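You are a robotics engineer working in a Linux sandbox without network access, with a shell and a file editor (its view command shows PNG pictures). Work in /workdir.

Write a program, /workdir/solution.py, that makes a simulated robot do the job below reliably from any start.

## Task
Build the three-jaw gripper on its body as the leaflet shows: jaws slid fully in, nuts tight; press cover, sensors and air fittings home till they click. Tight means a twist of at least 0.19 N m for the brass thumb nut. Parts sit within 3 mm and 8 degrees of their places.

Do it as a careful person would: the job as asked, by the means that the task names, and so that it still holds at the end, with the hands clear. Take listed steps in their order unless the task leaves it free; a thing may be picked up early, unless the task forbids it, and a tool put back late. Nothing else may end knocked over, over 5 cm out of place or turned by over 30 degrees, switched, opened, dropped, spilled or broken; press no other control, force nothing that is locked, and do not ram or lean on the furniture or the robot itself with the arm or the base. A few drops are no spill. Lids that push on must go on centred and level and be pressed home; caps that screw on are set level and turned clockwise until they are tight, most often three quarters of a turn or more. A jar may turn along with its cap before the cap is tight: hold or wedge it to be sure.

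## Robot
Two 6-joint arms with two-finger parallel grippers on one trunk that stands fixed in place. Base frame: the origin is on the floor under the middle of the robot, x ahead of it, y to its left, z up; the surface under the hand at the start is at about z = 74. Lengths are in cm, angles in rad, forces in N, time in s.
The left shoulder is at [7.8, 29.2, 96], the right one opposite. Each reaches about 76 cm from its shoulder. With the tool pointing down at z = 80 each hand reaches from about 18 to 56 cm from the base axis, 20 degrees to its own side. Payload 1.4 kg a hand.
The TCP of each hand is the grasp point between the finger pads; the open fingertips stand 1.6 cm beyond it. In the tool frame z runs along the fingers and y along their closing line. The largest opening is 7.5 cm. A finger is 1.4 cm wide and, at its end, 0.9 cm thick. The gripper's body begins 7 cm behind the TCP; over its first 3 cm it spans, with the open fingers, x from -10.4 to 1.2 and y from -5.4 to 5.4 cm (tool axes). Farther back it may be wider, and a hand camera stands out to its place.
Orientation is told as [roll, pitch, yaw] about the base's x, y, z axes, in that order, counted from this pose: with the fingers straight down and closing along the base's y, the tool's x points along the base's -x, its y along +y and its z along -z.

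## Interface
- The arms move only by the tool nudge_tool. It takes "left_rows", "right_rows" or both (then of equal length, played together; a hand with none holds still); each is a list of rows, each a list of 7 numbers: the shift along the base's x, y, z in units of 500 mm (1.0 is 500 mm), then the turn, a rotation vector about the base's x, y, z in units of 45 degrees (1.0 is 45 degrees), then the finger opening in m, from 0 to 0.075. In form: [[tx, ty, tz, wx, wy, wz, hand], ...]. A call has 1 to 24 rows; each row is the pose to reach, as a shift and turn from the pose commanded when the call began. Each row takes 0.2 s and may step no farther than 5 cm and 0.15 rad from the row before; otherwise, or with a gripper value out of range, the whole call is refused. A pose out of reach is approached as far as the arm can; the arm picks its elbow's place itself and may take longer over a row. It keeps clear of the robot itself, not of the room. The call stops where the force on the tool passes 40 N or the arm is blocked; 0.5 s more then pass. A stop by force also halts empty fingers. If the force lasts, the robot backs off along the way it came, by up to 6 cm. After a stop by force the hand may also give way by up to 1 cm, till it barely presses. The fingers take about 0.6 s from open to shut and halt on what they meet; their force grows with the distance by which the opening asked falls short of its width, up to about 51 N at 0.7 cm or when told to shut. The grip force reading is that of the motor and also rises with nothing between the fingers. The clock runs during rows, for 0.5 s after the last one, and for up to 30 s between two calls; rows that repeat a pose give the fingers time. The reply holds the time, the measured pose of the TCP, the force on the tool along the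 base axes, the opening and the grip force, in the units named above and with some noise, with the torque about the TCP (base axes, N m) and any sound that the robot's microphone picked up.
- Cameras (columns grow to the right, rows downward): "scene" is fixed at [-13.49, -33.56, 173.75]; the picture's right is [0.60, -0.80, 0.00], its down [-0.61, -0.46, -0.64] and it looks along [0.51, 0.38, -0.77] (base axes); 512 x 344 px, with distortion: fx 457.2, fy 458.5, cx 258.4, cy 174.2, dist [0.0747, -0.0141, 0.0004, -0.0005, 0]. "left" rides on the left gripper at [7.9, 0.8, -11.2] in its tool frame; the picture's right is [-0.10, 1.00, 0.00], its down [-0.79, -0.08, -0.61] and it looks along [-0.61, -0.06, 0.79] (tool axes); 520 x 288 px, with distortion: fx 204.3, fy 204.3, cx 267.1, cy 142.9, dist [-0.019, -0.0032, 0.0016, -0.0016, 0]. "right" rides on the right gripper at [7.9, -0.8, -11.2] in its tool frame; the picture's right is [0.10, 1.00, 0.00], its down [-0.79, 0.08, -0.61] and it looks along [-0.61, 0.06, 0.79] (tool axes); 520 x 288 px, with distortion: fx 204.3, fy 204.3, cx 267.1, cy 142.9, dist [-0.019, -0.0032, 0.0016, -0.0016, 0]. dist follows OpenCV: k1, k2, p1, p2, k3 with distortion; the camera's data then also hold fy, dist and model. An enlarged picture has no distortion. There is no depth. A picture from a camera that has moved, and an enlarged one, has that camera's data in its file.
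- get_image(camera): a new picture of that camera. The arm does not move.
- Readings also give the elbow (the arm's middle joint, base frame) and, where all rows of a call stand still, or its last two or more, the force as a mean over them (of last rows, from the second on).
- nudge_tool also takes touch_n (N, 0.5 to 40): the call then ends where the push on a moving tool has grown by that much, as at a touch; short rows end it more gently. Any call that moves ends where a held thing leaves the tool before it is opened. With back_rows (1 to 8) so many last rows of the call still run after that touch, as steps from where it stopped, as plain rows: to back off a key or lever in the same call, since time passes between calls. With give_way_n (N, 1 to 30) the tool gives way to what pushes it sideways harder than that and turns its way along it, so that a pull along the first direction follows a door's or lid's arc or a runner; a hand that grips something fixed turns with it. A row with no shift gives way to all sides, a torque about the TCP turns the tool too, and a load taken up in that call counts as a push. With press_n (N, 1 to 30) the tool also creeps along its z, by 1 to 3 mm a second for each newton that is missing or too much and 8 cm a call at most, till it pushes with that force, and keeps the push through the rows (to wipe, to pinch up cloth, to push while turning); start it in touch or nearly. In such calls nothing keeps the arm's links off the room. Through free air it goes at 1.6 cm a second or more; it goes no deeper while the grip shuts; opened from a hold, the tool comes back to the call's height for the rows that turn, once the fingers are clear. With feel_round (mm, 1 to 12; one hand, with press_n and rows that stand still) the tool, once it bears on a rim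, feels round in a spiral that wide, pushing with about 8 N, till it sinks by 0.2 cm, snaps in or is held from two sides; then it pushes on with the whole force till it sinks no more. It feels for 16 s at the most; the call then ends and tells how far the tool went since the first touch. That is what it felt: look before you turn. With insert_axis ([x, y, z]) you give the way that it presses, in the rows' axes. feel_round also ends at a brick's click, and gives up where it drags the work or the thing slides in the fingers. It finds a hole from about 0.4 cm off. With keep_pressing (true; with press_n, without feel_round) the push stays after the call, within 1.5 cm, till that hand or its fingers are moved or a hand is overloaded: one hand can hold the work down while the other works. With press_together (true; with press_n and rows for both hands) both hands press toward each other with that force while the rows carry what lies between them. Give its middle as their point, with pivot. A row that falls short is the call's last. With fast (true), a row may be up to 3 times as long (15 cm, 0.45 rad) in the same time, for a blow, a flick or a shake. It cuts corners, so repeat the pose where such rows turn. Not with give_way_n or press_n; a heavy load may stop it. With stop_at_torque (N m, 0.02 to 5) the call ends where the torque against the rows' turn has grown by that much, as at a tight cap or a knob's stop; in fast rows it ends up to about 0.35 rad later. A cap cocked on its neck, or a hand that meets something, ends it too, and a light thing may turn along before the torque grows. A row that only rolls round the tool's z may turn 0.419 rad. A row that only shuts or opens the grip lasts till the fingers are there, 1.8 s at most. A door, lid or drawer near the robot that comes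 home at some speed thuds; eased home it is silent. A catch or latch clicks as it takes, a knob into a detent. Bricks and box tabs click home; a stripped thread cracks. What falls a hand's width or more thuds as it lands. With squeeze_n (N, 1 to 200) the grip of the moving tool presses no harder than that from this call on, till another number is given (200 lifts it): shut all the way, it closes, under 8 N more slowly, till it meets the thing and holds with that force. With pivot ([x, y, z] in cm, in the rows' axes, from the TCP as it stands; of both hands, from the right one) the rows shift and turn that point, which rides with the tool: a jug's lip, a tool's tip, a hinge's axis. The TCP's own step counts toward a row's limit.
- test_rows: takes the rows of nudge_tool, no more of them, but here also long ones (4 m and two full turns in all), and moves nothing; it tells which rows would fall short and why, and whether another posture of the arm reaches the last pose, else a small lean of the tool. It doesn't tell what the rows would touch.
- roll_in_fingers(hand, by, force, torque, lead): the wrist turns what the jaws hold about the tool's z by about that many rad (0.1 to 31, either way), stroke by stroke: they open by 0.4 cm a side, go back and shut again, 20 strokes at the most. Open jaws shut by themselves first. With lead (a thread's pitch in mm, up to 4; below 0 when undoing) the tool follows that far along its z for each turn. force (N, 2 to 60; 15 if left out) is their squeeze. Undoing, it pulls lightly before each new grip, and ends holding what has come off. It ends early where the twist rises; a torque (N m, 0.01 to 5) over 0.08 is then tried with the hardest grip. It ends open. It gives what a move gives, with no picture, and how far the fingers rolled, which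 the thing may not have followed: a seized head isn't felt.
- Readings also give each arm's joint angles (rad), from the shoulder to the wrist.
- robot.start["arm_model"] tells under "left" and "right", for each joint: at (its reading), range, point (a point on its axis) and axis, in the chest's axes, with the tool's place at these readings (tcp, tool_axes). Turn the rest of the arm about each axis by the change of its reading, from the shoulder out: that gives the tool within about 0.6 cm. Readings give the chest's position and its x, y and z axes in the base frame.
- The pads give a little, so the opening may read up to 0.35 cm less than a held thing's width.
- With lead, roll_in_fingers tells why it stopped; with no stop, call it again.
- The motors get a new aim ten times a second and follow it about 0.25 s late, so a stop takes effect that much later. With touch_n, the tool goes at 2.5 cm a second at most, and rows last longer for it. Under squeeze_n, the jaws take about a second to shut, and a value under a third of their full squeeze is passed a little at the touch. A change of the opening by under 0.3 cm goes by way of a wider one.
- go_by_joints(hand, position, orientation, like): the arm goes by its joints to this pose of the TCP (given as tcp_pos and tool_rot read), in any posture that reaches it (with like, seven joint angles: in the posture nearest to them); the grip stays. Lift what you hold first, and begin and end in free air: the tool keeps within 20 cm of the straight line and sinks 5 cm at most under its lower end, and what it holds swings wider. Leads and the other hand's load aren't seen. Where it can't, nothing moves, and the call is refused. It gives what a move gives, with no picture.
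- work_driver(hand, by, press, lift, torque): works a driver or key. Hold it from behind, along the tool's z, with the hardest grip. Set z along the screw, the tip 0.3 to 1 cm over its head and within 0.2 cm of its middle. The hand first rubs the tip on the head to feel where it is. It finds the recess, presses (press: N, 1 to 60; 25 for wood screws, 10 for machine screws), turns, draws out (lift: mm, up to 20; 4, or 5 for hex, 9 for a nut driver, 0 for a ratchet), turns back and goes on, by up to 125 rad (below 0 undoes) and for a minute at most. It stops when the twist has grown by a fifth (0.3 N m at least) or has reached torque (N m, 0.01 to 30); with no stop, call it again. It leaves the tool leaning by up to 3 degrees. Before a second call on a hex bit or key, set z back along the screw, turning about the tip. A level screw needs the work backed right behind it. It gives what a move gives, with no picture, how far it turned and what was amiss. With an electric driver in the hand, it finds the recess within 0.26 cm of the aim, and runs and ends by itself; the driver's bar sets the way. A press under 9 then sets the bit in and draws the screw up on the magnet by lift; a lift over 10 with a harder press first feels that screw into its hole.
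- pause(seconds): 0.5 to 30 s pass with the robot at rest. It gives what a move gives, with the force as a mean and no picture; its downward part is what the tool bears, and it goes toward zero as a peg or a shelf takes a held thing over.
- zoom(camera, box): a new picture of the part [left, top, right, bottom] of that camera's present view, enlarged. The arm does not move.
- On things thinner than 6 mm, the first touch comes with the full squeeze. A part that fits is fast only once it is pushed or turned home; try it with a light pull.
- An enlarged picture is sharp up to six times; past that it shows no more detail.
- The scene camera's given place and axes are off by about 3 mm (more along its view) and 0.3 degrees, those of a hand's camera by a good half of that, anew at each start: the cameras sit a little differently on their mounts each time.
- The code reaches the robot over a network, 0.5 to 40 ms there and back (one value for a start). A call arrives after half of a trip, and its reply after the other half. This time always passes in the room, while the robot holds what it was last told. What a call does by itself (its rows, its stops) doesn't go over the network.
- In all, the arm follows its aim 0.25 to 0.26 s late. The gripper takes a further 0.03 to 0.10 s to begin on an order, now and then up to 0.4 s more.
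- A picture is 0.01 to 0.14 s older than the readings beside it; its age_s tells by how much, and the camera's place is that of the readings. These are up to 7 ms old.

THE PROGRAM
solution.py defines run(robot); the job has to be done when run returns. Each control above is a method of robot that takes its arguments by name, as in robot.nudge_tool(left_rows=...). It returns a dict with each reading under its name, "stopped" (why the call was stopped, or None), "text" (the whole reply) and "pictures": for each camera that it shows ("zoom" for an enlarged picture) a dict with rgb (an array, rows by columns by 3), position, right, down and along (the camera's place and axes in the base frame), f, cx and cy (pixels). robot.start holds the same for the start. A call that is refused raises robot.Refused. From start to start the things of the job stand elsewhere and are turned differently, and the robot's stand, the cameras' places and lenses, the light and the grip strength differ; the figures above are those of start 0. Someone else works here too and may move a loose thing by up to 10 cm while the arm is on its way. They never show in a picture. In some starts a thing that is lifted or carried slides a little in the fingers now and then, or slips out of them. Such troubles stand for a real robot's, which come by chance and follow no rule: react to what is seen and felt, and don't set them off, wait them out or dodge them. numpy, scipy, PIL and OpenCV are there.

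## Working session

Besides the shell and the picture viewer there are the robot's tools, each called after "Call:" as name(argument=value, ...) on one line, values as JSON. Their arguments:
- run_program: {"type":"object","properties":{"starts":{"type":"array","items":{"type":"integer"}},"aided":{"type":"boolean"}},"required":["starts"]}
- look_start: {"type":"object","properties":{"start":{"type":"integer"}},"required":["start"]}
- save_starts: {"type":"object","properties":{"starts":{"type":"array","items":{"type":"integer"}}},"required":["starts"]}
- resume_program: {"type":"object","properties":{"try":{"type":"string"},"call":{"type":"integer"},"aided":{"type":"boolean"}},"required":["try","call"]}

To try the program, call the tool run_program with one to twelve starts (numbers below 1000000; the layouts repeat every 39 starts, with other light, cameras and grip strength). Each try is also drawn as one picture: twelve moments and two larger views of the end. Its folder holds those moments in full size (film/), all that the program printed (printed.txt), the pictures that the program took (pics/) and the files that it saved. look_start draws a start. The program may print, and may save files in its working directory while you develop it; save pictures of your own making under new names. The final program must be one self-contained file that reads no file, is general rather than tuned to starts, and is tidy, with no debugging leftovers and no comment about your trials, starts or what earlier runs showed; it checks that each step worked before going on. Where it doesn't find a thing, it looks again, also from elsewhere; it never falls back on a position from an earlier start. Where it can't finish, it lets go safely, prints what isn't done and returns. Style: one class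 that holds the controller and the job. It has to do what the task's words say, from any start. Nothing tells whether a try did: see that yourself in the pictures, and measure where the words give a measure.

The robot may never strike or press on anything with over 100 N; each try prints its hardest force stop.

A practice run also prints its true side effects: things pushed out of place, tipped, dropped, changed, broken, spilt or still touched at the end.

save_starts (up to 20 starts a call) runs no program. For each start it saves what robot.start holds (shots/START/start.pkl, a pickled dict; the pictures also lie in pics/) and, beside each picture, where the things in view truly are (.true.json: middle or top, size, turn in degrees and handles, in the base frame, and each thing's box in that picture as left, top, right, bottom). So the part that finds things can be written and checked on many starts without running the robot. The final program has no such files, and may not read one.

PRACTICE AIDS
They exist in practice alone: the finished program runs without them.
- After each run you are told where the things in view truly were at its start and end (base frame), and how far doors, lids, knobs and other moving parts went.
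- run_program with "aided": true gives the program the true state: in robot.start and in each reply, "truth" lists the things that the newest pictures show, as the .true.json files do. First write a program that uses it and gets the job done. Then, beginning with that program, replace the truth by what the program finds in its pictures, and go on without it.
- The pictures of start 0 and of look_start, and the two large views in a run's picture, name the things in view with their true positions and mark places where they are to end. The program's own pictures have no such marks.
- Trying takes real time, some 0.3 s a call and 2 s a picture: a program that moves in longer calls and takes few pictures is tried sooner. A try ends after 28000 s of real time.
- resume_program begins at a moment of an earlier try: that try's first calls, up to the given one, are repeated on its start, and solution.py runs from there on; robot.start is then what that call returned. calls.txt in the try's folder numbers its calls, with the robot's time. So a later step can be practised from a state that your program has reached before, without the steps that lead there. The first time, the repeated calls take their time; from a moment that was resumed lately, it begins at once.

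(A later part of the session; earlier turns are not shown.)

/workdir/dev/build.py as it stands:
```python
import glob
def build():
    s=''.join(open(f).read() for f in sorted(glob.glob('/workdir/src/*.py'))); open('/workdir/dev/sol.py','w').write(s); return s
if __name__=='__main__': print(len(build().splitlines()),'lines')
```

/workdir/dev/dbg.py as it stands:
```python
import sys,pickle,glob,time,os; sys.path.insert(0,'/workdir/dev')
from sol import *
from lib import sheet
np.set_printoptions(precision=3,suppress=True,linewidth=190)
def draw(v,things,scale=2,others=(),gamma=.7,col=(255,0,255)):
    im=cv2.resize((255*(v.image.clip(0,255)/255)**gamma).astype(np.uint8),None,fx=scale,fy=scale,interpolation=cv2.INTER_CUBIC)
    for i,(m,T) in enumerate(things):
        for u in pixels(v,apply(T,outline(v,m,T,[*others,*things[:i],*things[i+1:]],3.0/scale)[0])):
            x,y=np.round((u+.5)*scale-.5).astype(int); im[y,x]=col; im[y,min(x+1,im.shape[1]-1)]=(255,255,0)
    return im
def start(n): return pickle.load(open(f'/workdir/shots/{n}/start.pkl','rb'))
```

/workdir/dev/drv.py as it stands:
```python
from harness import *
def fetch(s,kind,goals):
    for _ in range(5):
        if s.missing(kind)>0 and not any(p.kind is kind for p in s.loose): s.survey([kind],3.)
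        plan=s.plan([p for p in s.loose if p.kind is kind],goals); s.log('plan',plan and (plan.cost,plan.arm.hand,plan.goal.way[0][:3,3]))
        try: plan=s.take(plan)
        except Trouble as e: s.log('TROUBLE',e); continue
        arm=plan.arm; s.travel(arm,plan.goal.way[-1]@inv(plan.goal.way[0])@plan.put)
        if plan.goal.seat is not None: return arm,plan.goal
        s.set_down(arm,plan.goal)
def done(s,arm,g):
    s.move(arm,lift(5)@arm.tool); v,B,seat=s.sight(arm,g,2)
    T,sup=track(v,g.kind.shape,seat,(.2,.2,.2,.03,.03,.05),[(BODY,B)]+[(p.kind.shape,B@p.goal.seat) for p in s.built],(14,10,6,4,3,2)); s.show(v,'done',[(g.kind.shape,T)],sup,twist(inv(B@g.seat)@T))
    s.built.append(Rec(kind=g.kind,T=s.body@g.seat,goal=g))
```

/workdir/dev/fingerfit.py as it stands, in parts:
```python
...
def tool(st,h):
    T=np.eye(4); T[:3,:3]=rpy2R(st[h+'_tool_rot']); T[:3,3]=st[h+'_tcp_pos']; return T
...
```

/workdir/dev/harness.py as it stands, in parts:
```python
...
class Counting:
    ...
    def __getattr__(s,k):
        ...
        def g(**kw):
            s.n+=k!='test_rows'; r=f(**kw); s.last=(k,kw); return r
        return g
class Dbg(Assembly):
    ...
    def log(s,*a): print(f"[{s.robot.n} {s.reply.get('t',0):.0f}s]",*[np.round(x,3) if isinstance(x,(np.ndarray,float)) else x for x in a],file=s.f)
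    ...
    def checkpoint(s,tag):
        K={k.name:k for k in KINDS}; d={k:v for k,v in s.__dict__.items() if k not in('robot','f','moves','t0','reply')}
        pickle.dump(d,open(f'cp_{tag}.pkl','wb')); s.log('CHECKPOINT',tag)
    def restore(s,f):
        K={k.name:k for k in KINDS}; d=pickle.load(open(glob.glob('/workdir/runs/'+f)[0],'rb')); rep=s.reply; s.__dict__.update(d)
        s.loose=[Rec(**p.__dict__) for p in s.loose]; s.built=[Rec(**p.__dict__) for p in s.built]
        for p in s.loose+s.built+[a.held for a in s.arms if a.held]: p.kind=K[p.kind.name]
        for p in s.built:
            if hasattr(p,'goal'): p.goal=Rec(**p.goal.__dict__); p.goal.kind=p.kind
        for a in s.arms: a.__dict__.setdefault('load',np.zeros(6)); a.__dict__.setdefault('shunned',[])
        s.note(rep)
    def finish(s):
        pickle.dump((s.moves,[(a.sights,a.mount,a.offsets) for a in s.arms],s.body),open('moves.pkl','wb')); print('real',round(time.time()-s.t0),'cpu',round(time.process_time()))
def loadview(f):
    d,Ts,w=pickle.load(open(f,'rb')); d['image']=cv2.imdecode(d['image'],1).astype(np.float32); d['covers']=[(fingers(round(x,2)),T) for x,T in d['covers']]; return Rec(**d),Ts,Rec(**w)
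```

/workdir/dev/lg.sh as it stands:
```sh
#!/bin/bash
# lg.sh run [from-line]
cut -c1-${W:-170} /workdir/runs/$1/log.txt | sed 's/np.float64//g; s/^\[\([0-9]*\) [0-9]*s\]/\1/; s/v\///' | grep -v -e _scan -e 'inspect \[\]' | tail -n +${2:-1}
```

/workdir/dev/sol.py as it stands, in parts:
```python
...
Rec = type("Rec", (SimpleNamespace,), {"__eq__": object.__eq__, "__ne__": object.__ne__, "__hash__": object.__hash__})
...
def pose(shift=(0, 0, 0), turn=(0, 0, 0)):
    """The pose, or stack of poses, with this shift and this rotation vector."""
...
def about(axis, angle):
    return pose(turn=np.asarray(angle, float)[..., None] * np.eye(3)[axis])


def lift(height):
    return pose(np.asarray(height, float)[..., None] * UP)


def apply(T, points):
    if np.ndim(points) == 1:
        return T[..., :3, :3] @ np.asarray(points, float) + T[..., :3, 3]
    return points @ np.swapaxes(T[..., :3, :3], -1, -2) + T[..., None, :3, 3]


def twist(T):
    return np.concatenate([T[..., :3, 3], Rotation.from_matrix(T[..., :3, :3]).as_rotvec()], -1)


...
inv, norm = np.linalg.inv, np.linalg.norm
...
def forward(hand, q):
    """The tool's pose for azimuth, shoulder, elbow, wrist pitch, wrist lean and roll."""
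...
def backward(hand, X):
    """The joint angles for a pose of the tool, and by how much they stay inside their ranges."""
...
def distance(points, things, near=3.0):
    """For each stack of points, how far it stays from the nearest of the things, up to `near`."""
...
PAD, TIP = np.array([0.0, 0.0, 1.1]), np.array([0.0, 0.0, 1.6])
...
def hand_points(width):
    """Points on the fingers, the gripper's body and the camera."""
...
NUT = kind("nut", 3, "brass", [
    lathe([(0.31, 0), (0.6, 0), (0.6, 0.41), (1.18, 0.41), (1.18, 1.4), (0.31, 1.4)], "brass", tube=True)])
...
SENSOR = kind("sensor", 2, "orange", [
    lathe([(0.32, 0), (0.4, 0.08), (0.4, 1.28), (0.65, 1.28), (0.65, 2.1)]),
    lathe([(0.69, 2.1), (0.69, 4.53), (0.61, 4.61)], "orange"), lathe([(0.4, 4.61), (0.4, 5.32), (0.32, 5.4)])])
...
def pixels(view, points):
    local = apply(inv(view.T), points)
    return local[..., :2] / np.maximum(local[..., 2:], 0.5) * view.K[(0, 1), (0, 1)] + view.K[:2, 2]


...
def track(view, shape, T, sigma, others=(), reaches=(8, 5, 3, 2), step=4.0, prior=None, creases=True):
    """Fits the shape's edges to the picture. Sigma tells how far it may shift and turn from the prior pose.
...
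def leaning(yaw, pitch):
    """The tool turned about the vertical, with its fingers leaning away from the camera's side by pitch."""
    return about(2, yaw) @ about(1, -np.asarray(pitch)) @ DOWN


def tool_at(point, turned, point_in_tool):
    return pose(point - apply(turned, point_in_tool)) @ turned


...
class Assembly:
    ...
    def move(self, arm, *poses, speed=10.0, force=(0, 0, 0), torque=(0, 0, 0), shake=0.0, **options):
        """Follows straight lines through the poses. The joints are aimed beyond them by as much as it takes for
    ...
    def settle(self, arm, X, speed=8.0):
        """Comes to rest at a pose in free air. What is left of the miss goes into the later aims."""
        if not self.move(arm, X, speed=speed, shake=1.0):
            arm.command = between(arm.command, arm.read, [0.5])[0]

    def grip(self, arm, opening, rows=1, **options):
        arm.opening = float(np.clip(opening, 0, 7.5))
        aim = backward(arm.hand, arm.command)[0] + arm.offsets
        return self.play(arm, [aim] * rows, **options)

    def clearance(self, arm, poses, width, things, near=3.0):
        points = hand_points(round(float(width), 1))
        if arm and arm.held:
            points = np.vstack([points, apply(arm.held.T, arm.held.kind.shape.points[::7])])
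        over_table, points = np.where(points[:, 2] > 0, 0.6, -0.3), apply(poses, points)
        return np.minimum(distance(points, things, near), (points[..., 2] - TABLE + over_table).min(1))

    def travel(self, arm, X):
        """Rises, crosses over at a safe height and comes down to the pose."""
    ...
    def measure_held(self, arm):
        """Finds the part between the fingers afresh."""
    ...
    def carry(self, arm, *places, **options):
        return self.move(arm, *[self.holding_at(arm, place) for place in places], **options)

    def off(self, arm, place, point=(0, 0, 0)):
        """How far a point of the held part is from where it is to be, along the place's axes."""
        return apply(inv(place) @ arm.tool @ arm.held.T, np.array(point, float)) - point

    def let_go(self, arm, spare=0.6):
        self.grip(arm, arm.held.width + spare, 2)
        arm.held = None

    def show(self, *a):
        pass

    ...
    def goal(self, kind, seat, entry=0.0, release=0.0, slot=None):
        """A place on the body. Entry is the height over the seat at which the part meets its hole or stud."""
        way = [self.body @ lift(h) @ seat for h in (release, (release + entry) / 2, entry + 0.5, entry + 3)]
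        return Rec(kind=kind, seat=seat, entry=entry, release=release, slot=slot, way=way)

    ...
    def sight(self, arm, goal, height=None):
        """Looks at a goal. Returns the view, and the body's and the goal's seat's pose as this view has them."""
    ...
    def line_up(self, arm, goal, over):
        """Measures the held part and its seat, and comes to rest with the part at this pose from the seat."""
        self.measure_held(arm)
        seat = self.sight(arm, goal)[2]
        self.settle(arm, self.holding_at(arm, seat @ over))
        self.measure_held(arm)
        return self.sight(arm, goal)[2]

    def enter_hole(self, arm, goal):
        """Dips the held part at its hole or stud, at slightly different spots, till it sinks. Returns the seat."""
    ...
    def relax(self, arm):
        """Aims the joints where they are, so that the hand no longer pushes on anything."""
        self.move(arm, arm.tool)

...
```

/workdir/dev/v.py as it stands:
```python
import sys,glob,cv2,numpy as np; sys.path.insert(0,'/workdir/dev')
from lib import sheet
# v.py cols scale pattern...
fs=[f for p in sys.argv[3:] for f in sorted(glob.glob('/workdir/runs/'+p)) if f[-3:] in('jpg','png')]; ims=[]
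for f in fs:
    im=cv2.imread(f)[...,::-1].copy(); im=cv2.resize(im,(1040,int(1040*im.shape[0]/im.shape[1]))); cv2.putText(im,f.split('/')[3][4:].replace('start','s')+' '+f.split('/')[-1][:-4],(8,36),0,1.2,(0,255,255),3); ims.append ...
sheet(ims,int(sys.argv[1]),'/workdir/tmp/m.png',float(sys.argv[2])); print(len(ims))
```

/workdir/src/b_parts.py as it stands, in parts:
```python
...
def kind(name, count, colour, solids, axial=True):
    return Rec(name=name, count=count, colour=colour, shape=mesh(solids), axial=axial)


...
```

```bash
cd /workdir && dev/lg.sh 026_start12
```

```text
0 plan ((1.439089020565274), 'left', array([43.257,  0.12 , 79.64 ]))
3 130_inspect [('cover', 0, 0.53)]
4 TROUBLE the robot's stand is in the way to the cover
4 plan ((1.6154347474214603), 'right', array([43.257,  0.12 , 79.64 ]))
11 133_inspect [('cover', 0, 0.41)]
12 TROUBLE the robot's stand is in the way to the cover
12 plan ((1.960956647210284), 'right', array([43.257,  0.12 , 79.64 ]))
15 134_inspect [('sensor', 0, 0.56)]
17 137_inspect [('cover', 0, 0.59)]
20 138_between 0.667 [ 0.051 -0.102 -0.011] [ 0.001 -0.002  0.018]
21 take cover right miss [-0.026  0.132  0.081] pitch -4.772 1.824
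22 139_between 0.655 [-0.073  0.017  0.041] [ 0.001  0.    -0.006]
23 gripped 4.47 4.6 54.8 [-0.035  0.132  0.081]
26 140_held 0.671 [-0.005  0.015 -0.004  0.003  0.001 -0.01 ] [0.116 0.011 1.146]
27 141_body 0.789 [ 0.068  0.08   0.067  0.013 -0.002  0.004]
29 142_held 0.679 [ 0.005  0.035 -0.011  0.013  0.001 -0.166] [0.122 0.011 1.135]
30 143_body 0.767 [-0.012  0.051  0.037  0.008 -0.001  0.004]
31 dip 0 [-0.059  0.142 -0.35 ] [1.1 0.3 1.5]
32 dip 1 [-0.008 -0.035 -0.628] [-2.3 -1.5  1.3]
33 0 [-0.198  0.144  0.223] [-0.1 -0.6  0.7]
34 SOUND ['heard: snap'] ['stopped', 'text', 't', 'heard', 'pictures']
34 3 [-0.095  0.056 -0.027] [1.2 2.8 5.7]
35 6 [-0.216  0.178 -0.009] [6.2 5.6 4.4]
36 10 [-0.239  0.186 -0.129] [0.4 0.7 7. ]
37 15 [-0.215  0.116 -0.229] [ 3.2  3.7 12.8]
38 20 [-0.339  0.216 -0.35 ] [ 2.   2.4 17.9]
39 25 [-0.374  0.153 -0.489] [-0.5 -0.9 21.8]
40 144_held 0.649 [-0.01   0.009  0.021  0.005 -0.004 -0.031] [0.108 0.01  1.157]
44 145_body 0.565 [-0.148  0.169  0.134  0.012  0.002  0.007]
44 146_done 0.592 [-0.042  0.01   0.072 -0.006  0.002 -0.003]
44 CHECKPOINT d
44 plan ((0.49376245302765565), 'left', array([35.263,  1.394, 75.94 ]))
50 149_inspect [('fitting', 0, 0.72)]
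53 150_between 0.82 [ 0.026  0.046 -0.062] [-0.003 -0.001  0.003]
54 take fitting left miss [0.174 0.006 0.304] pitch 18.294 0.506
55 take fitting left miss [0.095 0.023 0.127] pitch 18.294 0.506
56 151_between 0.861 [ 0.006 -0.015  0.047] [-0.    -0.002  0.018]
57 gripped 1.35 1.5 54.9 [0.064 0.002 0.147]
60 152_held 0.74 [ 0.     0.025 -0.006  0.018 -0.    -0.002] [0.04  0.004 1.165]
61 153_body 0.744 [ 0.123  0.234  0.041 -0.003 -0.006  0.004]
63 154_held 0.744 [-0.008 -0.013  0.009 -0.012  0.003 -0.032] [0.036 0.003 1.174]
64 155_body 0.776 [ 0.065  0.181  0.088 -0.005 -0.007  0.002]
65 dip 0 [-0.065 -0.088 -0.377] [ 0.8 -0.1  2.7]
66 dip 1 [ 0.032  0.07  -0.358] [-1.  -0.4  3.9]
67 dip 2 [ 0.023 -0.179 -0.172] [ 0.9 -1.3  4.7]
68 dip 3 [ 0.026  0.047 -0.352] [0.9 0.5 3.5]
69 dip 4 [-0.103 -0.109 -0.369] [-0.5 -0.4  2.5]
70 dip 5 [ 0.065  0.048 -0.193] [-0.5  1.1  3.3]
72 156_held 0.769 [ 0.003 -0.001 -0.009 -0.003  0.002  0.013] [0.042 0.005 1.165]
73 157_body 0.768 [-0.039  0.024  0.124 -0.003 -0.008 -0.002]
75 158_held 0.756 [-0.005 -0.002  0.011 -0.001 -0.002  0.002] [0.035 0.005 1.176]
76 159_body 0.759 [ 0.066  0.171  0.076 -0.003 -0.007  0.001]
77 dip 0 [ 0.101 -0.058 -0.21 ] [-0.3 -0.5  3.3]
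78 dip 1 [-0.032 -0.012 -0.35 ] [0.  0.3 3.6]
79 dip 2 [ 0.009  0.055 -0.362] [-0.5 -0.8  3.2]
80 dip 3 [-0.063 -0.056 -0.388] [-0.1 -0.6  4.3]
81 0 [0.051 0.049 0.943] [-2.3  1.7  0.2]
82 2 [-0.03  -0.016  0.942] [ 1.1 -2.4  2. ]
83 4 [-0.061 -0.005  0.822] [-0.1 -0.7  4.2]
84 6 [-0.125 -0.056  0.405] [ 2.2 -2.2  7.1]
85 SOUND ['heard: snap'] ['stopped', 'text', 't', 'heard', 'pictures']
85 10 [-0.164  0.029 -0.212] [-1.2  0.4 10.4]
86 15 [-0.209  0.002 -0.281] [ 0.5 -0.7 15.7]
87 20 [-0.262  0.047 -0.328] [ 0.8 -0.8 16.5]
88 25 [-0.397  0.111 -0.442] [-1.9  2.6 20.4]
89 160_held 0.838 [ 0.045  0.004 -0.075 -0.     0.012  0.006] [0.093 0.01  1.101]
93 161_body 0.728 [ 0.005  0.043  0.172 -0.004 -0.007 -0.002]
93 162_done 0.858 [-0.002 -0.023  0.049 -0.025 -0.011  0.009]
93 plan ((0.47086414420579203), 'right', array([35.28 , -3.806, 75.94 ]))
98 165_inspect [('sensor', 0, 0.49)]
101 166_between 0.628 [-0.002 -0.031 -0.036] [0.003 0.002 0.015]
102 take sensor right miss [0.12  0.101 0.088] pitch 12.292 0.489
103 167_between 0.653 [ 0.002 -0.08   0.05 ] [0.003 0.002 0.009]
104 gripped 1.24 1.38 55.0 [0.089 0.1   0.089]
107 168_held 0.593 [-0.067  0.02   0.069  0.002  0.006 -0.072] [-0.132  0.022  1.225]
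108 169_body 0.628 [-0.261  0.126 -0.071  0.008  0.009  0.013]
110 170_held 0.623 [-0.004 -0.041 -0.006 -0.021  0.002 -0.086] [-0.13   0.018  1.219]
111 171_body 0.602 [-0.216  0.097 -0.046  0.009  0.006  0.011]
112 dip 0 [ 0.001  0.102 -0.349] [-0.3 -0.9  2.9]
113 dip 1 [-0.018 -0.109 -0.279] [-0.4  0.2  4.7]
114 dip 2 [-0.013  0.15  -0.311] [ 1.  -1.1  4.1]
115 dip 3 [ 0.058  0.01  -0.371] [2.9 2.9 3.4]
116 dip 4 [ 0.005  0.081 -0.331] [2.3 0.7 3. ]
117 dip 5 [-0.054 -0.182 -0.298] [0.4 0.7 4.8]
119 172_held 0.604 [ 0.     0.003  0.002  0.    -0.002  0.018] [-0.132  0.019  1.221]
120 173_body 0.634 [-0.223  0.054 -0.048  0.009  0.007  0.01 ]
122 174_held 0.628 [-0.009 -0.006  0.01  -0.004  0.003 -0.011] [-0.137  0.019  1.231]
123 175_body 0.623 [-0.218  0.064 -0.054  0.009  0.005  0.01 ]
124 dip 0 [ 0.064  0.11  -0.37 ] [2.5 0.9 4.3]
125 dip 1 [ 0.158 -0.024 -0.42 ] [-0.3 -0.4  3.4]
126 0 [0.081 0.022 0.831] [-2.8 -3.   2.3]
127 2 [ 0.152 -0.03   0.691] [0.9 1.6 2.4]
128 4 [ 0.109 -0.054  0.335] [0.6 0.4 6.2]
129 6 [ 0.118 -0.091  0.176] [ 0.  -0.4 10. ]
130 10 [ 0.028 -0.044  0.028] [-4.2 -3.7  9.8]
131 SOUND ['heard: snap'] ['stopped', 'text', 't', 'heard', 'pictures']
131 15 [ 0.038 -0.134 -0.384] [ 1.9 -0.3 12. ]
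132 20 [ 0.023 -0.209 -0.452] [ 2.9  2.3 17.2]
133 25 [-0.195 -0.311 -0.647] [ 2.   1.4 21. ]
134 176_held 0.591 [ 0.048 -0.01  -0.068 -0.002 -0.009  0.003] [-0.101  0.01   1.162]
138 177_body 0.584 [-0.203  0.032  0.001 -0.002  0.007  0.007]
138 178_done 0.582 [ 0.055 -0.019 -0.043  0.031 -0.02  -0.001]
```

```bash
cd /workdir && cat > solution.py <<'E'
import sys; sys.path.insert(0,'/workdir/dev')
from drv import *
def lower(s,arm,g):
    seat=s.enter_hole(arm,g)
    for k in range(8):
        h=s.off(arm,seat)[2]
        s.carry(arm,seat@lift(max(h-1.5,g.release)),speed=2,force=seat[:3,:3]@(-.5,0,-1.5),shake=.5*(k>3)); s.log('lower',s.off(arm,seat),twist(inv(seat)@arm.tool@arm.held.T)[3:],arm.force)
        if s.off(arm,seat)[2]<g.release+.05: break
    s.measure_held(arm); s.relax(arm); s.let_go(arm); done(s,arm,g)
def run(robot):
    s=Dbg(robot); s.restore('021_start12/cp_c.pkl')
    try:
        jaws=[p.goal for p in s.built if p.kind is JAW and p.goal.slot]
        arm,g=fetch(s,BLOCK,[s.goal(BLOCK,j.seat@lift(1.57),4.15,slot=j.slot) for j in jaws]); lower(s,arm,g)
        arm,g=fetch(s,SLEEVE,[s.goal(SLEEVE,g.seat@lift(1.36),2.97,.4,slot=g.slot)]); lower(s,arm,g)
        arm,g=fetch(s,NUT,[s.goal(NUT,g.seat@lift(2.2),.77,slot=g.slot)])
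        s.g=g; s.checkpoint('e')
        seat=s.line_up(arm,g,lift(1.5)); shift=np.zeros(3)
        for k in range(5):
            top=seat@pose(shift)@lift(g.entry)
            s.carry(arm,top@lift(.7),top@lift(-.7),speed=1.5); off=s.off(arm,seat@lift(g.entry)); s.log('dip',off,arm.force)
            if norm(off[:2])<.08: break
            shift[:2]-=.6*off[:2]
        s.measure_held(arm); s.sight(arm,g)
        s.grip(arm,0,2,squeeze_n=15)
        for k in range(4):
            C=seat@about(2,-.3)@inv(seat)
            s.move(arm,C@arm.tool,force=(0,0,-2)); s.log('turn',s.off(arm,seat),arm.force,arm.torque)
        s.measure_held(arm); s.relax(arm); s.let_go(arm); s.log(s.off if 0 else '')
        v,B,seat=s.sight(arm,g)
        T,sup=track(v,NUT.shape,seat@lift(.6),(.2,.2,.3,.05,.05,.05),[],(14,10,6,4,3,2)); s.show(v,'nut',[(NUT.shape,T)],sup,twist(inv(seat)@T))
    except Exception: traceback.print_exc(file=sys.stdout)
    s.finish()
E
```

```text
(no output)
```

Call:
resume_program(try="021_start12", call=251)

```text
start 12: the program ran to its end; ended at 475 s after 89 calls; force stops 0; side effects: none; picture: runs/027_start12/film.png
truly, at the start (base frame, cm): red buffer ring middle [35.5, 21.6, 74.6], turned 115.0 degrees; steel piston middle [38.9, 12.9, 75.7], turned 12.0 degrees; dark steel jaw middle [26.2, 7.2, 76.9], turned -152.0 degrees; blue stepped block middle [48.8, 32.1, 75.1], turned 33.0 degrees; green grip sleeve middle [42.3, -34.7, 75.1], turned 52.0 degrees; dark steel jaw middle [35.0, 47.5, 76.9], turned -175.0 degrees; blue stepped block middle [53.6, 12.6, 75.1], turned -51.0 degrees; green grip sleeve middle [63.9, -35.9, 75.1], turned 7.0 degrees; dark steel jaw middle [55.4, -0.7, 76.9], turned 147.0 degrees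; blue stepped block middle [33.1, 34.1, 75.1], turned -12.0 degrees; green grip sleeve middle [54.5, -11.6, 75.1], turned -166.0 degrees; black round cover middle [23.5, -5.1, 74.7], turned 3.0 degrees; brass thumb nut middle [29.7, -36.6, 74.7], turned 12.0 degrees; brass thumb nut middle [38.0, -14.5, 74.7], turned 146.0 degrees; brass thumb nut middle [23.5, -24.8, 74.7], turned -152.0 degrees; orange sensor middle [42.4, -15.0, 76.7], turned -63.0 degrees
truly, at the end (base frame, cm): steel piston middle [44.0, 0.0, 79.1], turned 81.0 degrees; dark steel jaw middle [42.4, -2.9, 81.1], turned -120.0 degrees; blue stepped block middle [41.8, 3.9, 80.8], turned 118.0 degrees; green grip sleeve middle [42.0, 3.5, 82.2], turned -124.0 degrees; dark steel jaw middle [42.3, 2.9, 81.1], turned 119.0 degrees; blue stepped block middle [53.6, 12.6, 75.1], turned -51.0 degrees; green grip sleeve middle [63.9, -35.9, 75.1], turned 7.0 degrees; dark steel jaw middle [50.8, 0.7, 81.1], turned 34.0 degrees; blue stepped block middle [33.1, 34.1, 75.1], turned -12.0 degrees; green grip sleeve middle [54.5, -11.6, 75.1], turned -166.0 degrees; black round cover middle [23.5, -5.1, 74.7], turned 3.0 degrees; brass thumb nut middle [29.7, -36.6, 74.7], turned 12.0 degrees; brass thumb nut middle [42.0, 3.5, 84.6], turned 25.0 degrees; brass thumb nut middle [23.5, -24.8, 74.7], turned -152.0 degrees; orange sensor middle [45.2, -14.2, 74.7], turned -73.0 degrees; orange sensor middle [56.7, -25.8, 76.7], turned 136.0 degrees
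real 140 cpu 29
```

```bash
cd /workdir && dev/lg.sh 027_start12
```

```text
0 plan ((0.9977585519096814), 'left', array([41.326,  3.44 , 79.844]))
3 130_inspect [('block', 0, 0.75)]
6 131_between 0.778 [-0.031 -0.278 -0.069] [ 0.004 -0.002 -0.006]
7 take block left miss [ 0.288 -0.192  0.32 ] pitch 11.507 0.933
8 take block left miss [ 0.026 -0.073  0.089] pitch 11.507 0.933
9 132_between 0.782 [0.022 0.181 0.09 ] [-0.004 -0.005  0.008]
10 gripped 3.29 3.4 54.9 [ 0.025 -0.033  0.099]
13 133_held 0.695 [ 0.069 -0.015 -0.095 -0.025 -0.011 -0.014] [0.274 0.007 0.957]
14 134_body 0.907 [ 0.045  0.136 -0.061  0.006 -0.003 -0.003]
14 135_stack 0.748 [ 0.067  0.024 -0.006  0.     0.002  0.002]
16 136_held 0.718 [-0.005 -0.002  0.009 -0.    -0.001 -0.   ] [0.269 0.005 0.966]
17 137_body 0.909 [ 0.08   0.18  -0.032  0.003 -0.002  0.002]
17 138_stack 0.734 [ 0.049  0.034 -0.005  0.     0.001  0.003]
18 dip 0 [ 0.084 -0.132 -0.425] [ 0.9 -0.5  2.6]
19 lower [ 0.037 -0.002  1.998] [-0.002 -0.006  0.001] [ 0.4 -0.1  2. ]
20 lower [0.054 0.002 0.263] [-0.    -0.012  0.002] [-0.3 -0.3  1.6]
21 lower [ 0.046  0.015 -0.209] [-0.002 -0.008  0.001] [0.1 1.1 3. ]
22 139_held 0.707 [-0.197 -0.015  0.189  0.016  0.039  0.008] [ 0.109 -0.023  1.144]
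26 140_body 0.775 [-0.018  0.09   0.009  0.005 -0.002 -0.002]
26 141_stack 0.514 [ 0.067  0.026 -0.006 -0.     0.003 -0.001]
26 142_done 0.736 [ 0.044 -0.013 -0.177  0.019  0.002 -0.015]
26 plan ((0.7186008509645472), 'right', array([41.326,  3.44 , 81.604]))
30 144_inspect [('sleeve', 0, 0.74)]
33 145_between 0.804 [0.062 0.108 0.016] [ 0.001 -0.003  0.026]
34 take sleeve right miss [0.007 0.267 0.037] pitch 19.022 0.752
35 take sleeve right miss [0.118 0.085 0.076] pitch 19.022 0.752
36 146_between 0.827 [ 0.293 -0.09   0.067] [-0.001  0.002 -0.049]
37 gripped 1.88 2.0 54.6 [0.118 0.124 0.076]
41 147_held 0.716 [-0.02   0.033  0.018  0.013  0.003  0.043] [-0.169  0.012  1.179]
42 148_body 0.839 [-0.078  0.305  0.006  0.012  0.003  0.006]
42 149_stack 0.533 [ 0.032  0.062 -0.007 -0.001 -0.     0.002]
44 150_held 0.724 [ 0.004  0.027 -0.006  0.015  0.     0.045] [-0.164  0.013  1.173]
45 151_body 0.8 [-0.036  0.163  0.049  0.005  0.004  0.002]
45 152_stack 0.454 [-0.004  0.066 -0.004 -0.    -0.001 -0.001]
46 dip 0 [-0.073 -0.087 -0.262] [0.3 0.4 2.7]
47 dip 1 [ 0.169  0.086 -0.564] [0.5 0.2 2.6]
48 lower [-0.092  0.059  0.711] [ 0.008 -0.003  1.105] [0.3 1.  2.5]
49 lower [-0.112  0.067  0.123] [ 0.005 -0.002  1.107] [-2.9 -1.2  0.7]
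50 153_held 0.736 [ 0.021 -0.026 -0.034 -0.014  0.003 -0.04 ] [-0.139  0.01   1.139]
54 154_body 0.822 [0.015 0.141 0.081 0.012 0.002 0.002]
54 155_stack 0.353 [ 0.039  0.058 -0.001 -0.001  0.     0.001]
54 156_done 0.728 [ 0.069  0.113 -0.037 -0.     0.006 -0.006]
54 plan ((0.7487854385655546), 'right', array([41.326,  3.44 , 83.404]))
57 157_inspect [('sensor', 0, 0.47)]
58 159_inspect [('nut', 0, 0.62)]
61 160_between 0.497 [-0.07   0.037  0.06 ] [0.001 0.004 0.018]
62 take nut right miss [-0.027 -0.076  0.177] pitch 16.971 0.877
63 161_between 0.534 [-0.004  0.073  0.043] [ 0.003 -0.001  0.007]
64 gripped 2.33 2.4 54.7 [ 0.045 -0.075  0.177]
66 CHECKPOINT e
67 162_held 0.631 [ 0.018 -0.002 -0.004  0.002  0.001 -0.014] [-0.08  -0.002  1.267]
68 163_body 0.745 [-0.199  0.159  0.075  0.009  0.002  0.002]
68 164_stack 0.354 [ 0.033  0.022 -0.011 -0.    -0.001 -0.003]
70 165_held 0.644 [ 0.007 -0.002 -0.022 -0.002  0.004 -0.001] [-0.068 -0.002  1.245]
71 166_body 0.746 [-0.071  0.159  0.073  0.007 -0.    -0.002]
71 167_stack 0.345 [ 0.029  0.041 -0.014 -0.001 -0.     0.004]
72 dip [ 0.071  0.07  -0.286] [1.5 0.1 4. ]
73 dip [-0.109 -0.016 -0.287] [3.9 3.5 4.4]
74 dip [ 0.194 -0.004 -0.299] [0.2 0.2 3. ]
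75 dip [-0.062 -0.023 -0.278] [4.6 4.8 6. ]
76 168_held 0.669 [ 0.025  0.009 -0.089  0.002  0.027  0.007] [-0.01   0.004  1.157]
77 169_body 0.713 [ 0.042  0.041 -0.014  0.002 -0.001  0.003]
77 170_stack 0.361 [ 0.039  0.032 -0.003 -0.001  0.    -0.002]
79 turn [0.083 0.12  0.523] [-8.2 -8.6  0.8] [ 0.08 -0.09  0.12]
80 turn [0.213 0.145 0.537] [-5.1 -5.2  0.2] [ 0.07 -0.01  0.13]
81 turn [0.268 0.12  0.517] [-7.9 -9.5  0.7] [0.07 0.03 0.07]
82 turn [0.313 0.073 0.524] [-4.6 -7.5  0.9] [0.07 0.   0.1 ]
83 171_held 0.632 [-0.037  0.001  0.075  0.007 -0.01   0.016] [-0.058 -0.003  1.232]
85 
86 172_body 0.7 [-0.166  0.178  0.043  0.004  0.004  0.007]
86 173_stack 0.503 [ 0.244  0.026 -0.006 -0.002 -0.    -0.012]
86 174_nut 0.744 [ 0.011 -0.001  0.531 -0.001 -0.02   0.012]
```

```bash
cd /workdir && python3 dev/v.py 3 0.45 '027_start12/v/142*' '027_start12/v/156*' '027_start12/v/158*' '027_start12/v/160*' '027_start12/v/161*' '027_start12/v/162*' '027_start12/v/167*' '027_start12/v/170*' '027_start12/v/174*'; python3 - <<'E'
import json
d=json.load(open('/workdir/shots/12/pics/000_scene.true.json'))
seen=set()
for t in (d if isinstance(d,list) else d['things']):
    if t['name'] not in seen: seen.add(t['name']); print(t['name'],t['centre'],t['size'])
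E
```

```text
9
red buffer ring [35.5, 21.6, 74.6] [3.9, 3.9, 1.2]
steel piston [38.9, 12.9, 75.7] [4.0, 4.0, 3.4]
dark steel jaw [26.2, 7.2, 76.9] [3.8, 2.2, 5.9]
blue stepped block [48.8, 32.1, 75.1] [3.4, 2.2, 2.3]
green grip sleeve [42.3, -34.7, 75.1] [2.0, 2.0, 2.2]
black round cover [23.5, -5.1, 74.7] [4.6, 4.6, 1.4]
brass thumb nut [29.7, -36.6, 74.7] [2.5, 2.5, 1.4]
orange sensor [42.4, -15.0, 76.7] [1.4, 1.4, 5.4]
```

View /workdir/tmp/m.png

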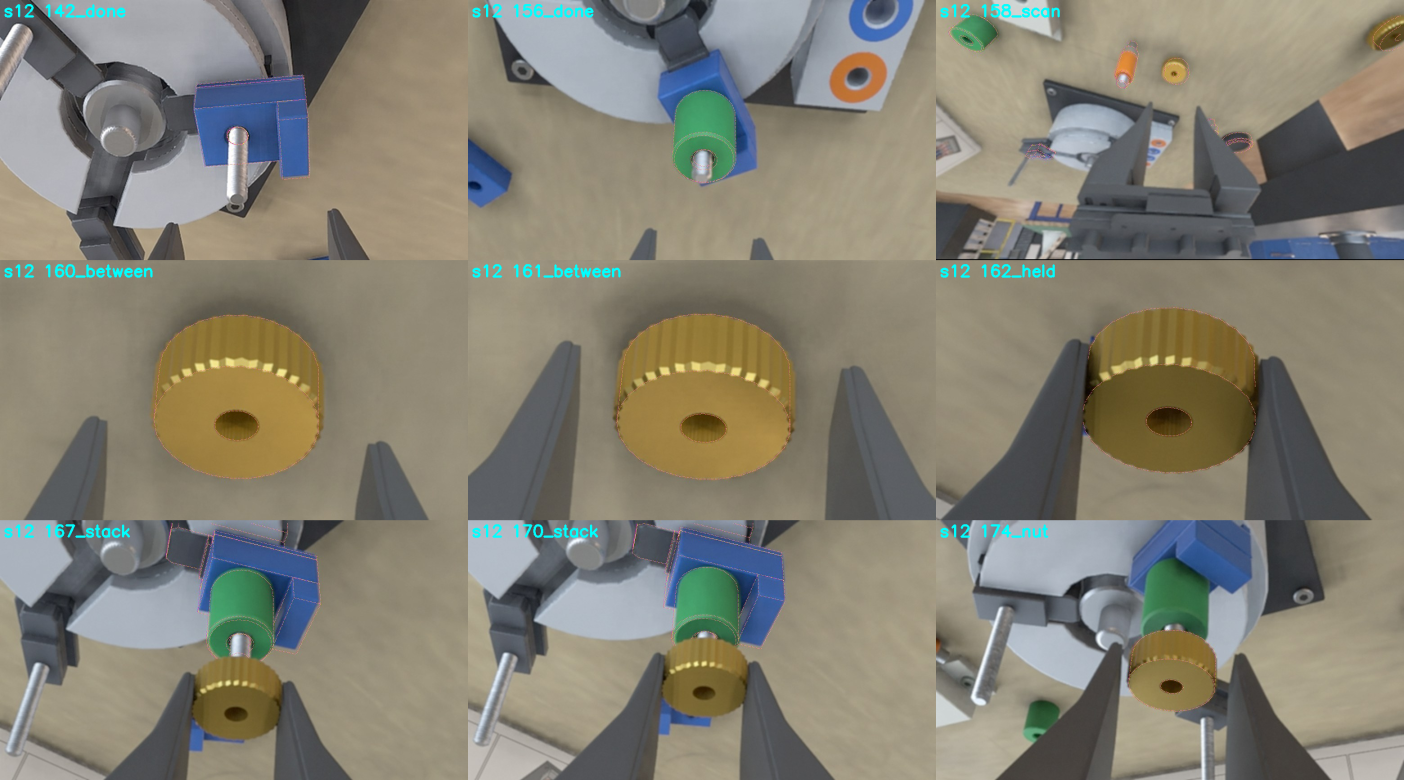

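```bash
cd /workdir && python3 - <<'E'
import sys; sys.path.insert(0,'dev')
from harness import *
v,Ts,w=loadview('runs/027_start12/v/158_scan.pkl')
cov=v.covers; v.covers=[]
im=draw(v,cov,4,gamma=.5)
pts=apply(cov[0][1],hand_points(3.6))
for u in pixels(v,pts[:-80]): cv2.circle(im,tuple(((u+.5)*4).astype(int)),2,(0,255,0),-1)
cv2.imwrite('tmp/m.png',im[100:1100,400:1700,::-1])
print(cov[0][1])
for T in Ts:
    if abs(T[0,3]-42)<6 and abs(T[1,3]+15)<3: print(T[:3,3])
v,Ts,w=loadview('runs/027_start12/v/161_between.pkl'); X=v.covers[0][1]; print(X,Ts[0][:3,3])
v,Ts,w=loadview('runs/027_start12/v/157_inspect.pkl'); print(Ts[0][:3,3]); print(distance(apply(X[None],hand_points(3.6)),[(SENSOR.shape,Ts[0])]), apply(inv(X)@Ts[0],np.array([(0,0,0),(0,0,4.6),(0,0,5.4)])))
E
```

```text
[[  0.289  -0.952  -0.106  37.277]
 [ -0.906  -0.307   0.293 -15.105]
 [ -0.311   0.011  -0.95   81.289]
 [  0.      0.      0.      1.   ]]
[ 37.055 -14.665  73.969]
[ 41.613 -14.941  73.68 ]
[[  0.082  -0.997  -0.017  37.161]
 [ -0.953  -0.083   0.29  -14.906]
 [ -0.291  -0.007  -0.957  76.145]
 [  0.      0.      0.      1.   ]] [ 37.172 -14.456  73.908]
[ 41.613 -14.941  73.68 ]
[0.868] [[ 1.113 -4.416  2.271]
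 [-0.232 -4.451 -2.128]
 [-0.465 -4.457 -2.893]]
```

View /workdir/tmp/m.png

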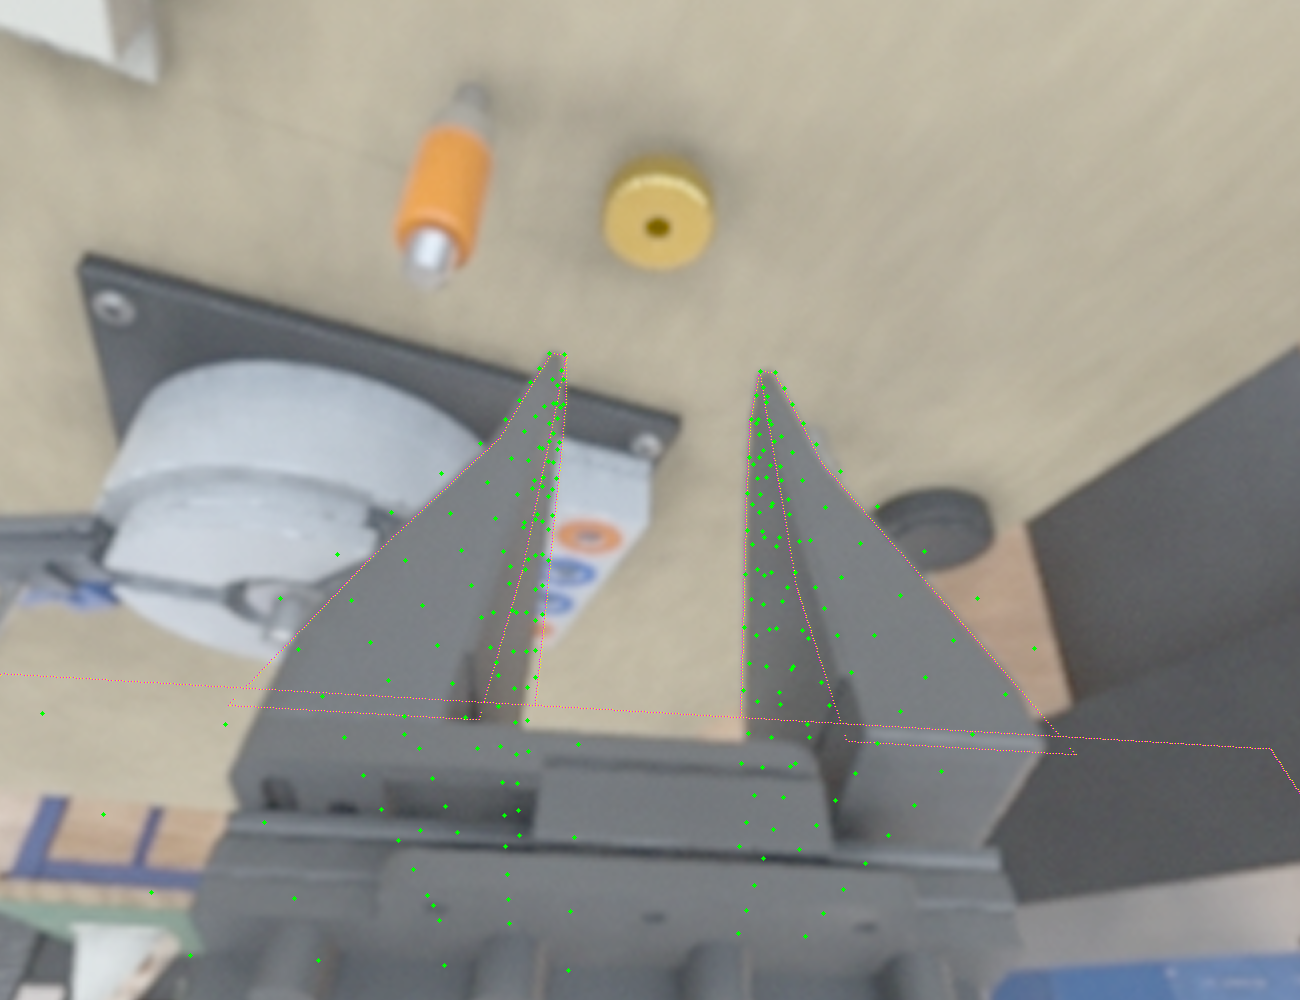

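```bash
cd /workdir && ls runs/027_start12/film; grep -n -e '^\[5[4-9] ' -e '^\[6[0-8] ' runs/027_start12/log.txt | cut -c1-70; python3 - <<'E'
import cv2,numpy as np,glob
fs=sorted(glob.glob('runs/027_start12/film/*'))[-4:]
ims=[]
for f in fs:
    im=cv2.imread(f); h,w=im.shape[:2]
    ims.append(cv2.resize(im[int(h*.2):int(h*.7),int(w*.3):int(w*.65)],(330,300),interpolation=cv2.INTER_CUBIC))
cv2.imwrite('tmp/m.png',np.hstack(ims))
import pickle,sys; sys.path.insert(0,'dev')
from dbg import *
mv=pickle.load(open('runs/027_start12/moves.pkl','rb'))[0]
S=pose((41.613,-14.941,73.68))
for h,q0,J,q,F,Tq,st in mv:
    X=forward(h,np.vstack([q0,J,q]))
    if h=='right': 
        d=distance(apply(X,hand_points(3.6)),[(SENSOR.shape,S)],6.)
        if d.min()<3: print(X[0,:3,3],X[-1,:3,3],len(J),d.min(),d.argmin(),d[-1])
E
```

```text
00_353s.png
01_373s.png
02_373s.png
03_395s.png
04_395s.png
05_417s.png
06_417s.png
07_440s.png
08_440s.png
09_465s.png
10_465s.png
11_475s.png
42:[54 432s] v/154_body 0.822 [0.015 0.141 0.081 0.012 0.002 0.002]
43:[54 432s] v/155_stack 0.353 [ 0.039  0.058 -0.001 -0.001  0.     0.
44:[54 432s] v/156_done 0.728 [ 0.069  0.113 -0.037 -0.     0.006 -0.0
45:[54 432s] plan (np.float64(0.7487854385655546), 'right', array([41.
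46:[57 437s] v/157_inspect [('sensor', 0, 0.47)]
47:[57 437s] v/158_scan 12
48:[58 437s] v/159_inspect [('nut', 0, 0.62)]
49:[61 442s] v/160_between 0.497 [-0.07   0.037  0.06 ] [0.001 0.004 0
50:[62 445s] take nut right miss [-0.027 -0.076  0.177] pitch 16.971 0
51:[63 445s] v/161_between 0.534 [-0.004  0.073  0.043] [ 0.003 -0.001
52:[64 446s] gripped 2.33 2.4 54.7 [ 0.045 -0.075  0.177]
53:[66 450s] CHECKPOINT e
54:[67 450s] v/162_held 0.631 [ 0.018 -0.002 -0.004  0.002  0.001 -0.0
55:[68 450s] v/163_body 0.745 [-0.199  0.159  0.075  0.009  0.002  0.0
56:[68 450s] v/164_stack 0.354 [ 0.033  0.022 -0.011 -0.    -0.001 -0.
[41.181  2.856 88.817] [ 37.277 -15.105  81.289] 6 2.065939589250269 7 2.065939589250269
[ 37.277 -15.105  81.289] [ 37.253 -14.819  81.327] 2 1.9844341356007977 2 1.9953541452956558
[ 37.253 -14.819  81.327] [ 37.187 -14.901  77.471] 4 1.2958493291886881 5 1.2958493291886881
[ 37.187 -14.901  77.471] [ 37.161 -14.906  76.145] 11 0.12021018219385082 1 0.863659148850885
[ 37.161 -14.906  76.145] [ 37.231 -14.905  76.145] 2 0.8089192579206255 3 0.8089192579206255
[ 37.231 -14.905  76.145] [ 37.071 -14.945  80.961] 3 0.8089192579206255 0 2.069882222910531
[ 37.071 -14.945  80.961] [40.92   3.073 89.179] 10 2.069882222910531 0 6.0
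```

View /workdir/tmp/m.png

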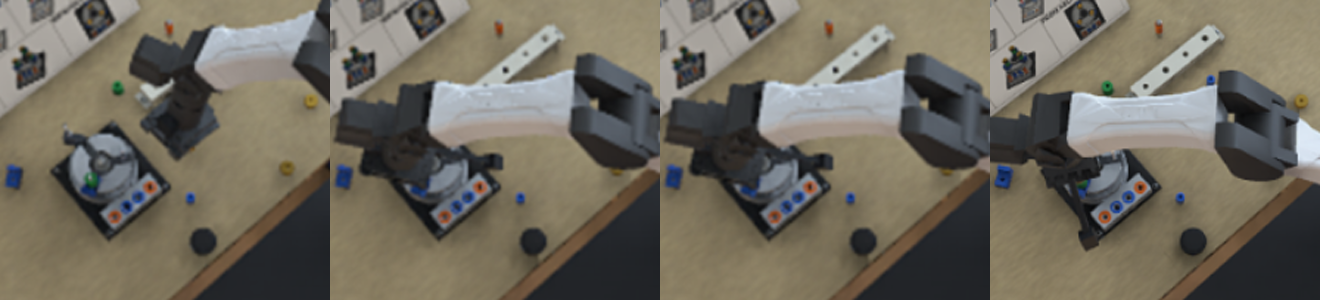

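```bash
cd /workdir && sed -i "s/s.n+=k!='test_rows'; r=f/s.n+=1; r=f/" dev/harness.py && grep -n -B1 -A3 '^32[01] ' runs/027_start12/calls.txt | head; python3 - <<'E'
p='dev/harness.py'; s=open(p).read()
s=s.replace("        for a in s.arms: a.__dict__","        if hasattr(s,'g'): s.g=Rec(**s.g.__dict__); s.g.kind=K[s.g.kind.name]\n        for a in s.arms: a.__dict__")
open(p,'w').write(s)
p='src/g_skills.py'; s=open(p).read()
s+='''
    def stroke(self, arm, centre):
        """The longest free clockwise sweep of the tool round a nut, as turns of the tool."""
        best, things = [], self.things()
        for pitch in (0.15, 0.0, 0.3, -0.15, 0.45, 0.6, -0.3):
            turns = leaning(-np.arange(0, 4 * np.pi, 0.1), pitch)
            poses = tool_at(centre, turns, PAD)
            free = (backward(arm.hand, poses)[1] > 0.15) & (self.clearance(None, poses, 3.6, things) > 0.55)
            ends = np.flatnonzero(np.diff(np.r_[0, free, 0])).reshape(-1, 2)
            for first, last in ends:
                if last - first > len(best) + 3:
                    best = turns[first:last]
        return best
'''
open(p,'w').write(s)
E
cat > solution.py <<'E'
import sys; sys.path.insert(0,'/workdir/dev')
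from drv import *
def see(s,arm,g,h):
    v,B,seat=s.sight(arm,g)
    T,sup=track(v,NUT.shape,seat@lift(h),(.1,.1,.3,.03,.03,.05),[],(14,10,6,4,3,2)); s.show(v,'nut',[(NUT.shape,T)],sup,twist(inv(seat)@T))
    return seat,twist(inv(seat)@T)[2]
def run(robot):
    s=Dbg(robot); s.restore('027_start12/cp_e.pkl'); g=s.g; arm=s.arms[1]
    try:
        seat=s.line_up(arm,g,lift(1.5)); shift=np.zeros(3)
        for k in range(5):
            top=seat@pose(shift)@lift(g.entry)
            s.carry(arm,top@lift(.7),top@lift(-.7),speed=1.5); off=s.off(arm,seat@lift(g.entry)); s.log('dip',off,arm.force)
            if norm(off[:2])<.1: break
            shift[:2]-=.6*off[:2]
        s.relax(arm); s.let_go(arm,1.2)
        seat,h=see(s,arm,g,.55)
        turns=s.stroke(arm,apply(seat,(0,0,h+1.))); s.log('stroke',len(turns),turns[0][:3,2])
        s.move(arm,lift(3)@arm.tool); s.travel(arm,tool_at(apply(seat,(0,0,h+4)),turns[0],PAD)); seat,h=see(s,arm,g,h)
        tight=0
        for n in range(16):
            poses=tool_at(apply(seat,(0,0,h+1.)),turns,PAD)
            s.settle(arm,poses[0]); seat,h=see(s,arm,g,h); poses=tool_at(apply(seat,(0,0,h+1.)),turns,PAD)
            s.grip(arm,0,2,squeeze_n=10); s.log('grip',arm.width,s.reply['right_finger_force'],apply(arm.tool,PAD)-apply(poses[0],PAD))
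            tq=[]
            for part in np.array_split(poses[1:],3 if h>.15 else 8):
                s.move(arm,*part,force=seat[:3,:3]@(-.7,0,-1.5)); tq.append(arm.torque[2])
            s.log('turned',np.array(tq),apply(inv(seat)@arm.tool,PAD)); tight+=max(tq)>.22
            s.relax(arm); s.grip(arm,3.6,2)
            if tight>1: break
            s.move(arm,*poses[::-1])
        see(s,arm,g,h); s.checkpoint('f')
    except Exception: traceback.print_exc(file=sys.stdout)
    s.finish()
E
python3 dev/build.py
```

```text
319-319 447.7 s nudge_tool
320:320 450.2 s nudge_tool
321:321 450.2 s zoom
322-322 451.0 s zoom
323-323 454.6 s nudge_tool
324-324 454.6 s zoom
1309 lines
```

Call:
resume_program(try="027_start12", call=320)

```text
start 12: the program ran to its end; ended at 855 s after 193 calls; force stops 1, the hardest at 56 N; side effects: none; picture: runs/028_start12/film.png
truly, at the start (base frame, cm): red buffer ring middle [35.5, 21.6, 74.6], turned 115.0 degrees; steel piston middle [38.9, 12.9, 75.7], turned 12.0 degrees; dark steel jaw middle [26.2, 7.2, 76.9], turned -152.0 degrees; blue stepped block middle [48.8, 32.1, 75.1], turned 33.0 degrees; green grip sleeve middle [42.3, -34.7, 75.1], turned 52.0 degrees; dark steel jaw middle [35.0, 47.5, 76.9], turned -175.0 degrees; blue stepped block middle [53.6, 12.6, 75.1], turned -51.0 degrees; green grip sleeve middle [63.9, -35.9, 75.1], turned 7.0 degrees; dark steel jaw middle [55.4, -0.7, 76.9], turned 147.0 degrees; blue stepped block middle [33.1, 34.1, 75.1], turned -12.0 degrees; green grip sleeve middle [54.5, -11.6, 75.1], turned -166.0 degrees; black round cover middle [23.5, -5.1, 74.7], turned 3.0 degrees; brass thumb nut middle [29.7, -36.6, 74.7], turned 12.0 degrees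; brass thumb nut middle [38.0, -14.5, 74.7], turned 146.0 degrees; brass thumb nut middle [23.5, -24.8, 74.7], turned -152.0 degrees; orange sensor middle [42.4, -15.0, 76.7], turned -63.0 degrees
truly, at the end (base frame, cm): steel piston middle [44.0, 0.0, 79.1], turned 81.0 degrees; dark steel jaw middle [42.4, -2.9, 81.1], turned -120.0 degrees; blue stepped block middle [41.1, 5.2, 80.8], turned 118.0 degrees; green grip sleeve middle [41.3, 4.8, 82.2], turned -107.0 degrees; dark steel jaw middle [41.6, 4.1, 81.1], turned 119.0 degrees; blue stepped block middle [53.6, 12.6, 75.1], turned -51.0 degrees; green grip sleeve middle [63.9, -35.9, 75.1], turned 7.0 degrees; dark steel jaw middle [50.8, 0.7, 81.1], turned 34.0 degrees; blue stepped block middle [33.1, 34.1, 75.1], turned -12.0 degrees; green grip sleeve middle [54.5, -11.6, 75.1], turned -166.0 degrees; black round cover middle [23.5, -5.1, 74.7], turned 3.0 degrees; brass thumb nut middle [29.7, -36.6, 74.7], turned 12.0 degrees; brass thumb nut middle [41.3, 4.7, 84.0], turned 65.0 degrees; brass thumb nut middle [23.5, -24.8, 74.7], turned -152.0 degrees; orange sensor middle [45.3, -14.0, 74.7], turned -70.0 degrees; orange sensor middle [56.7, -25.8, 76.7], turned 136.0 degrees
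real 553 cpu 29
```

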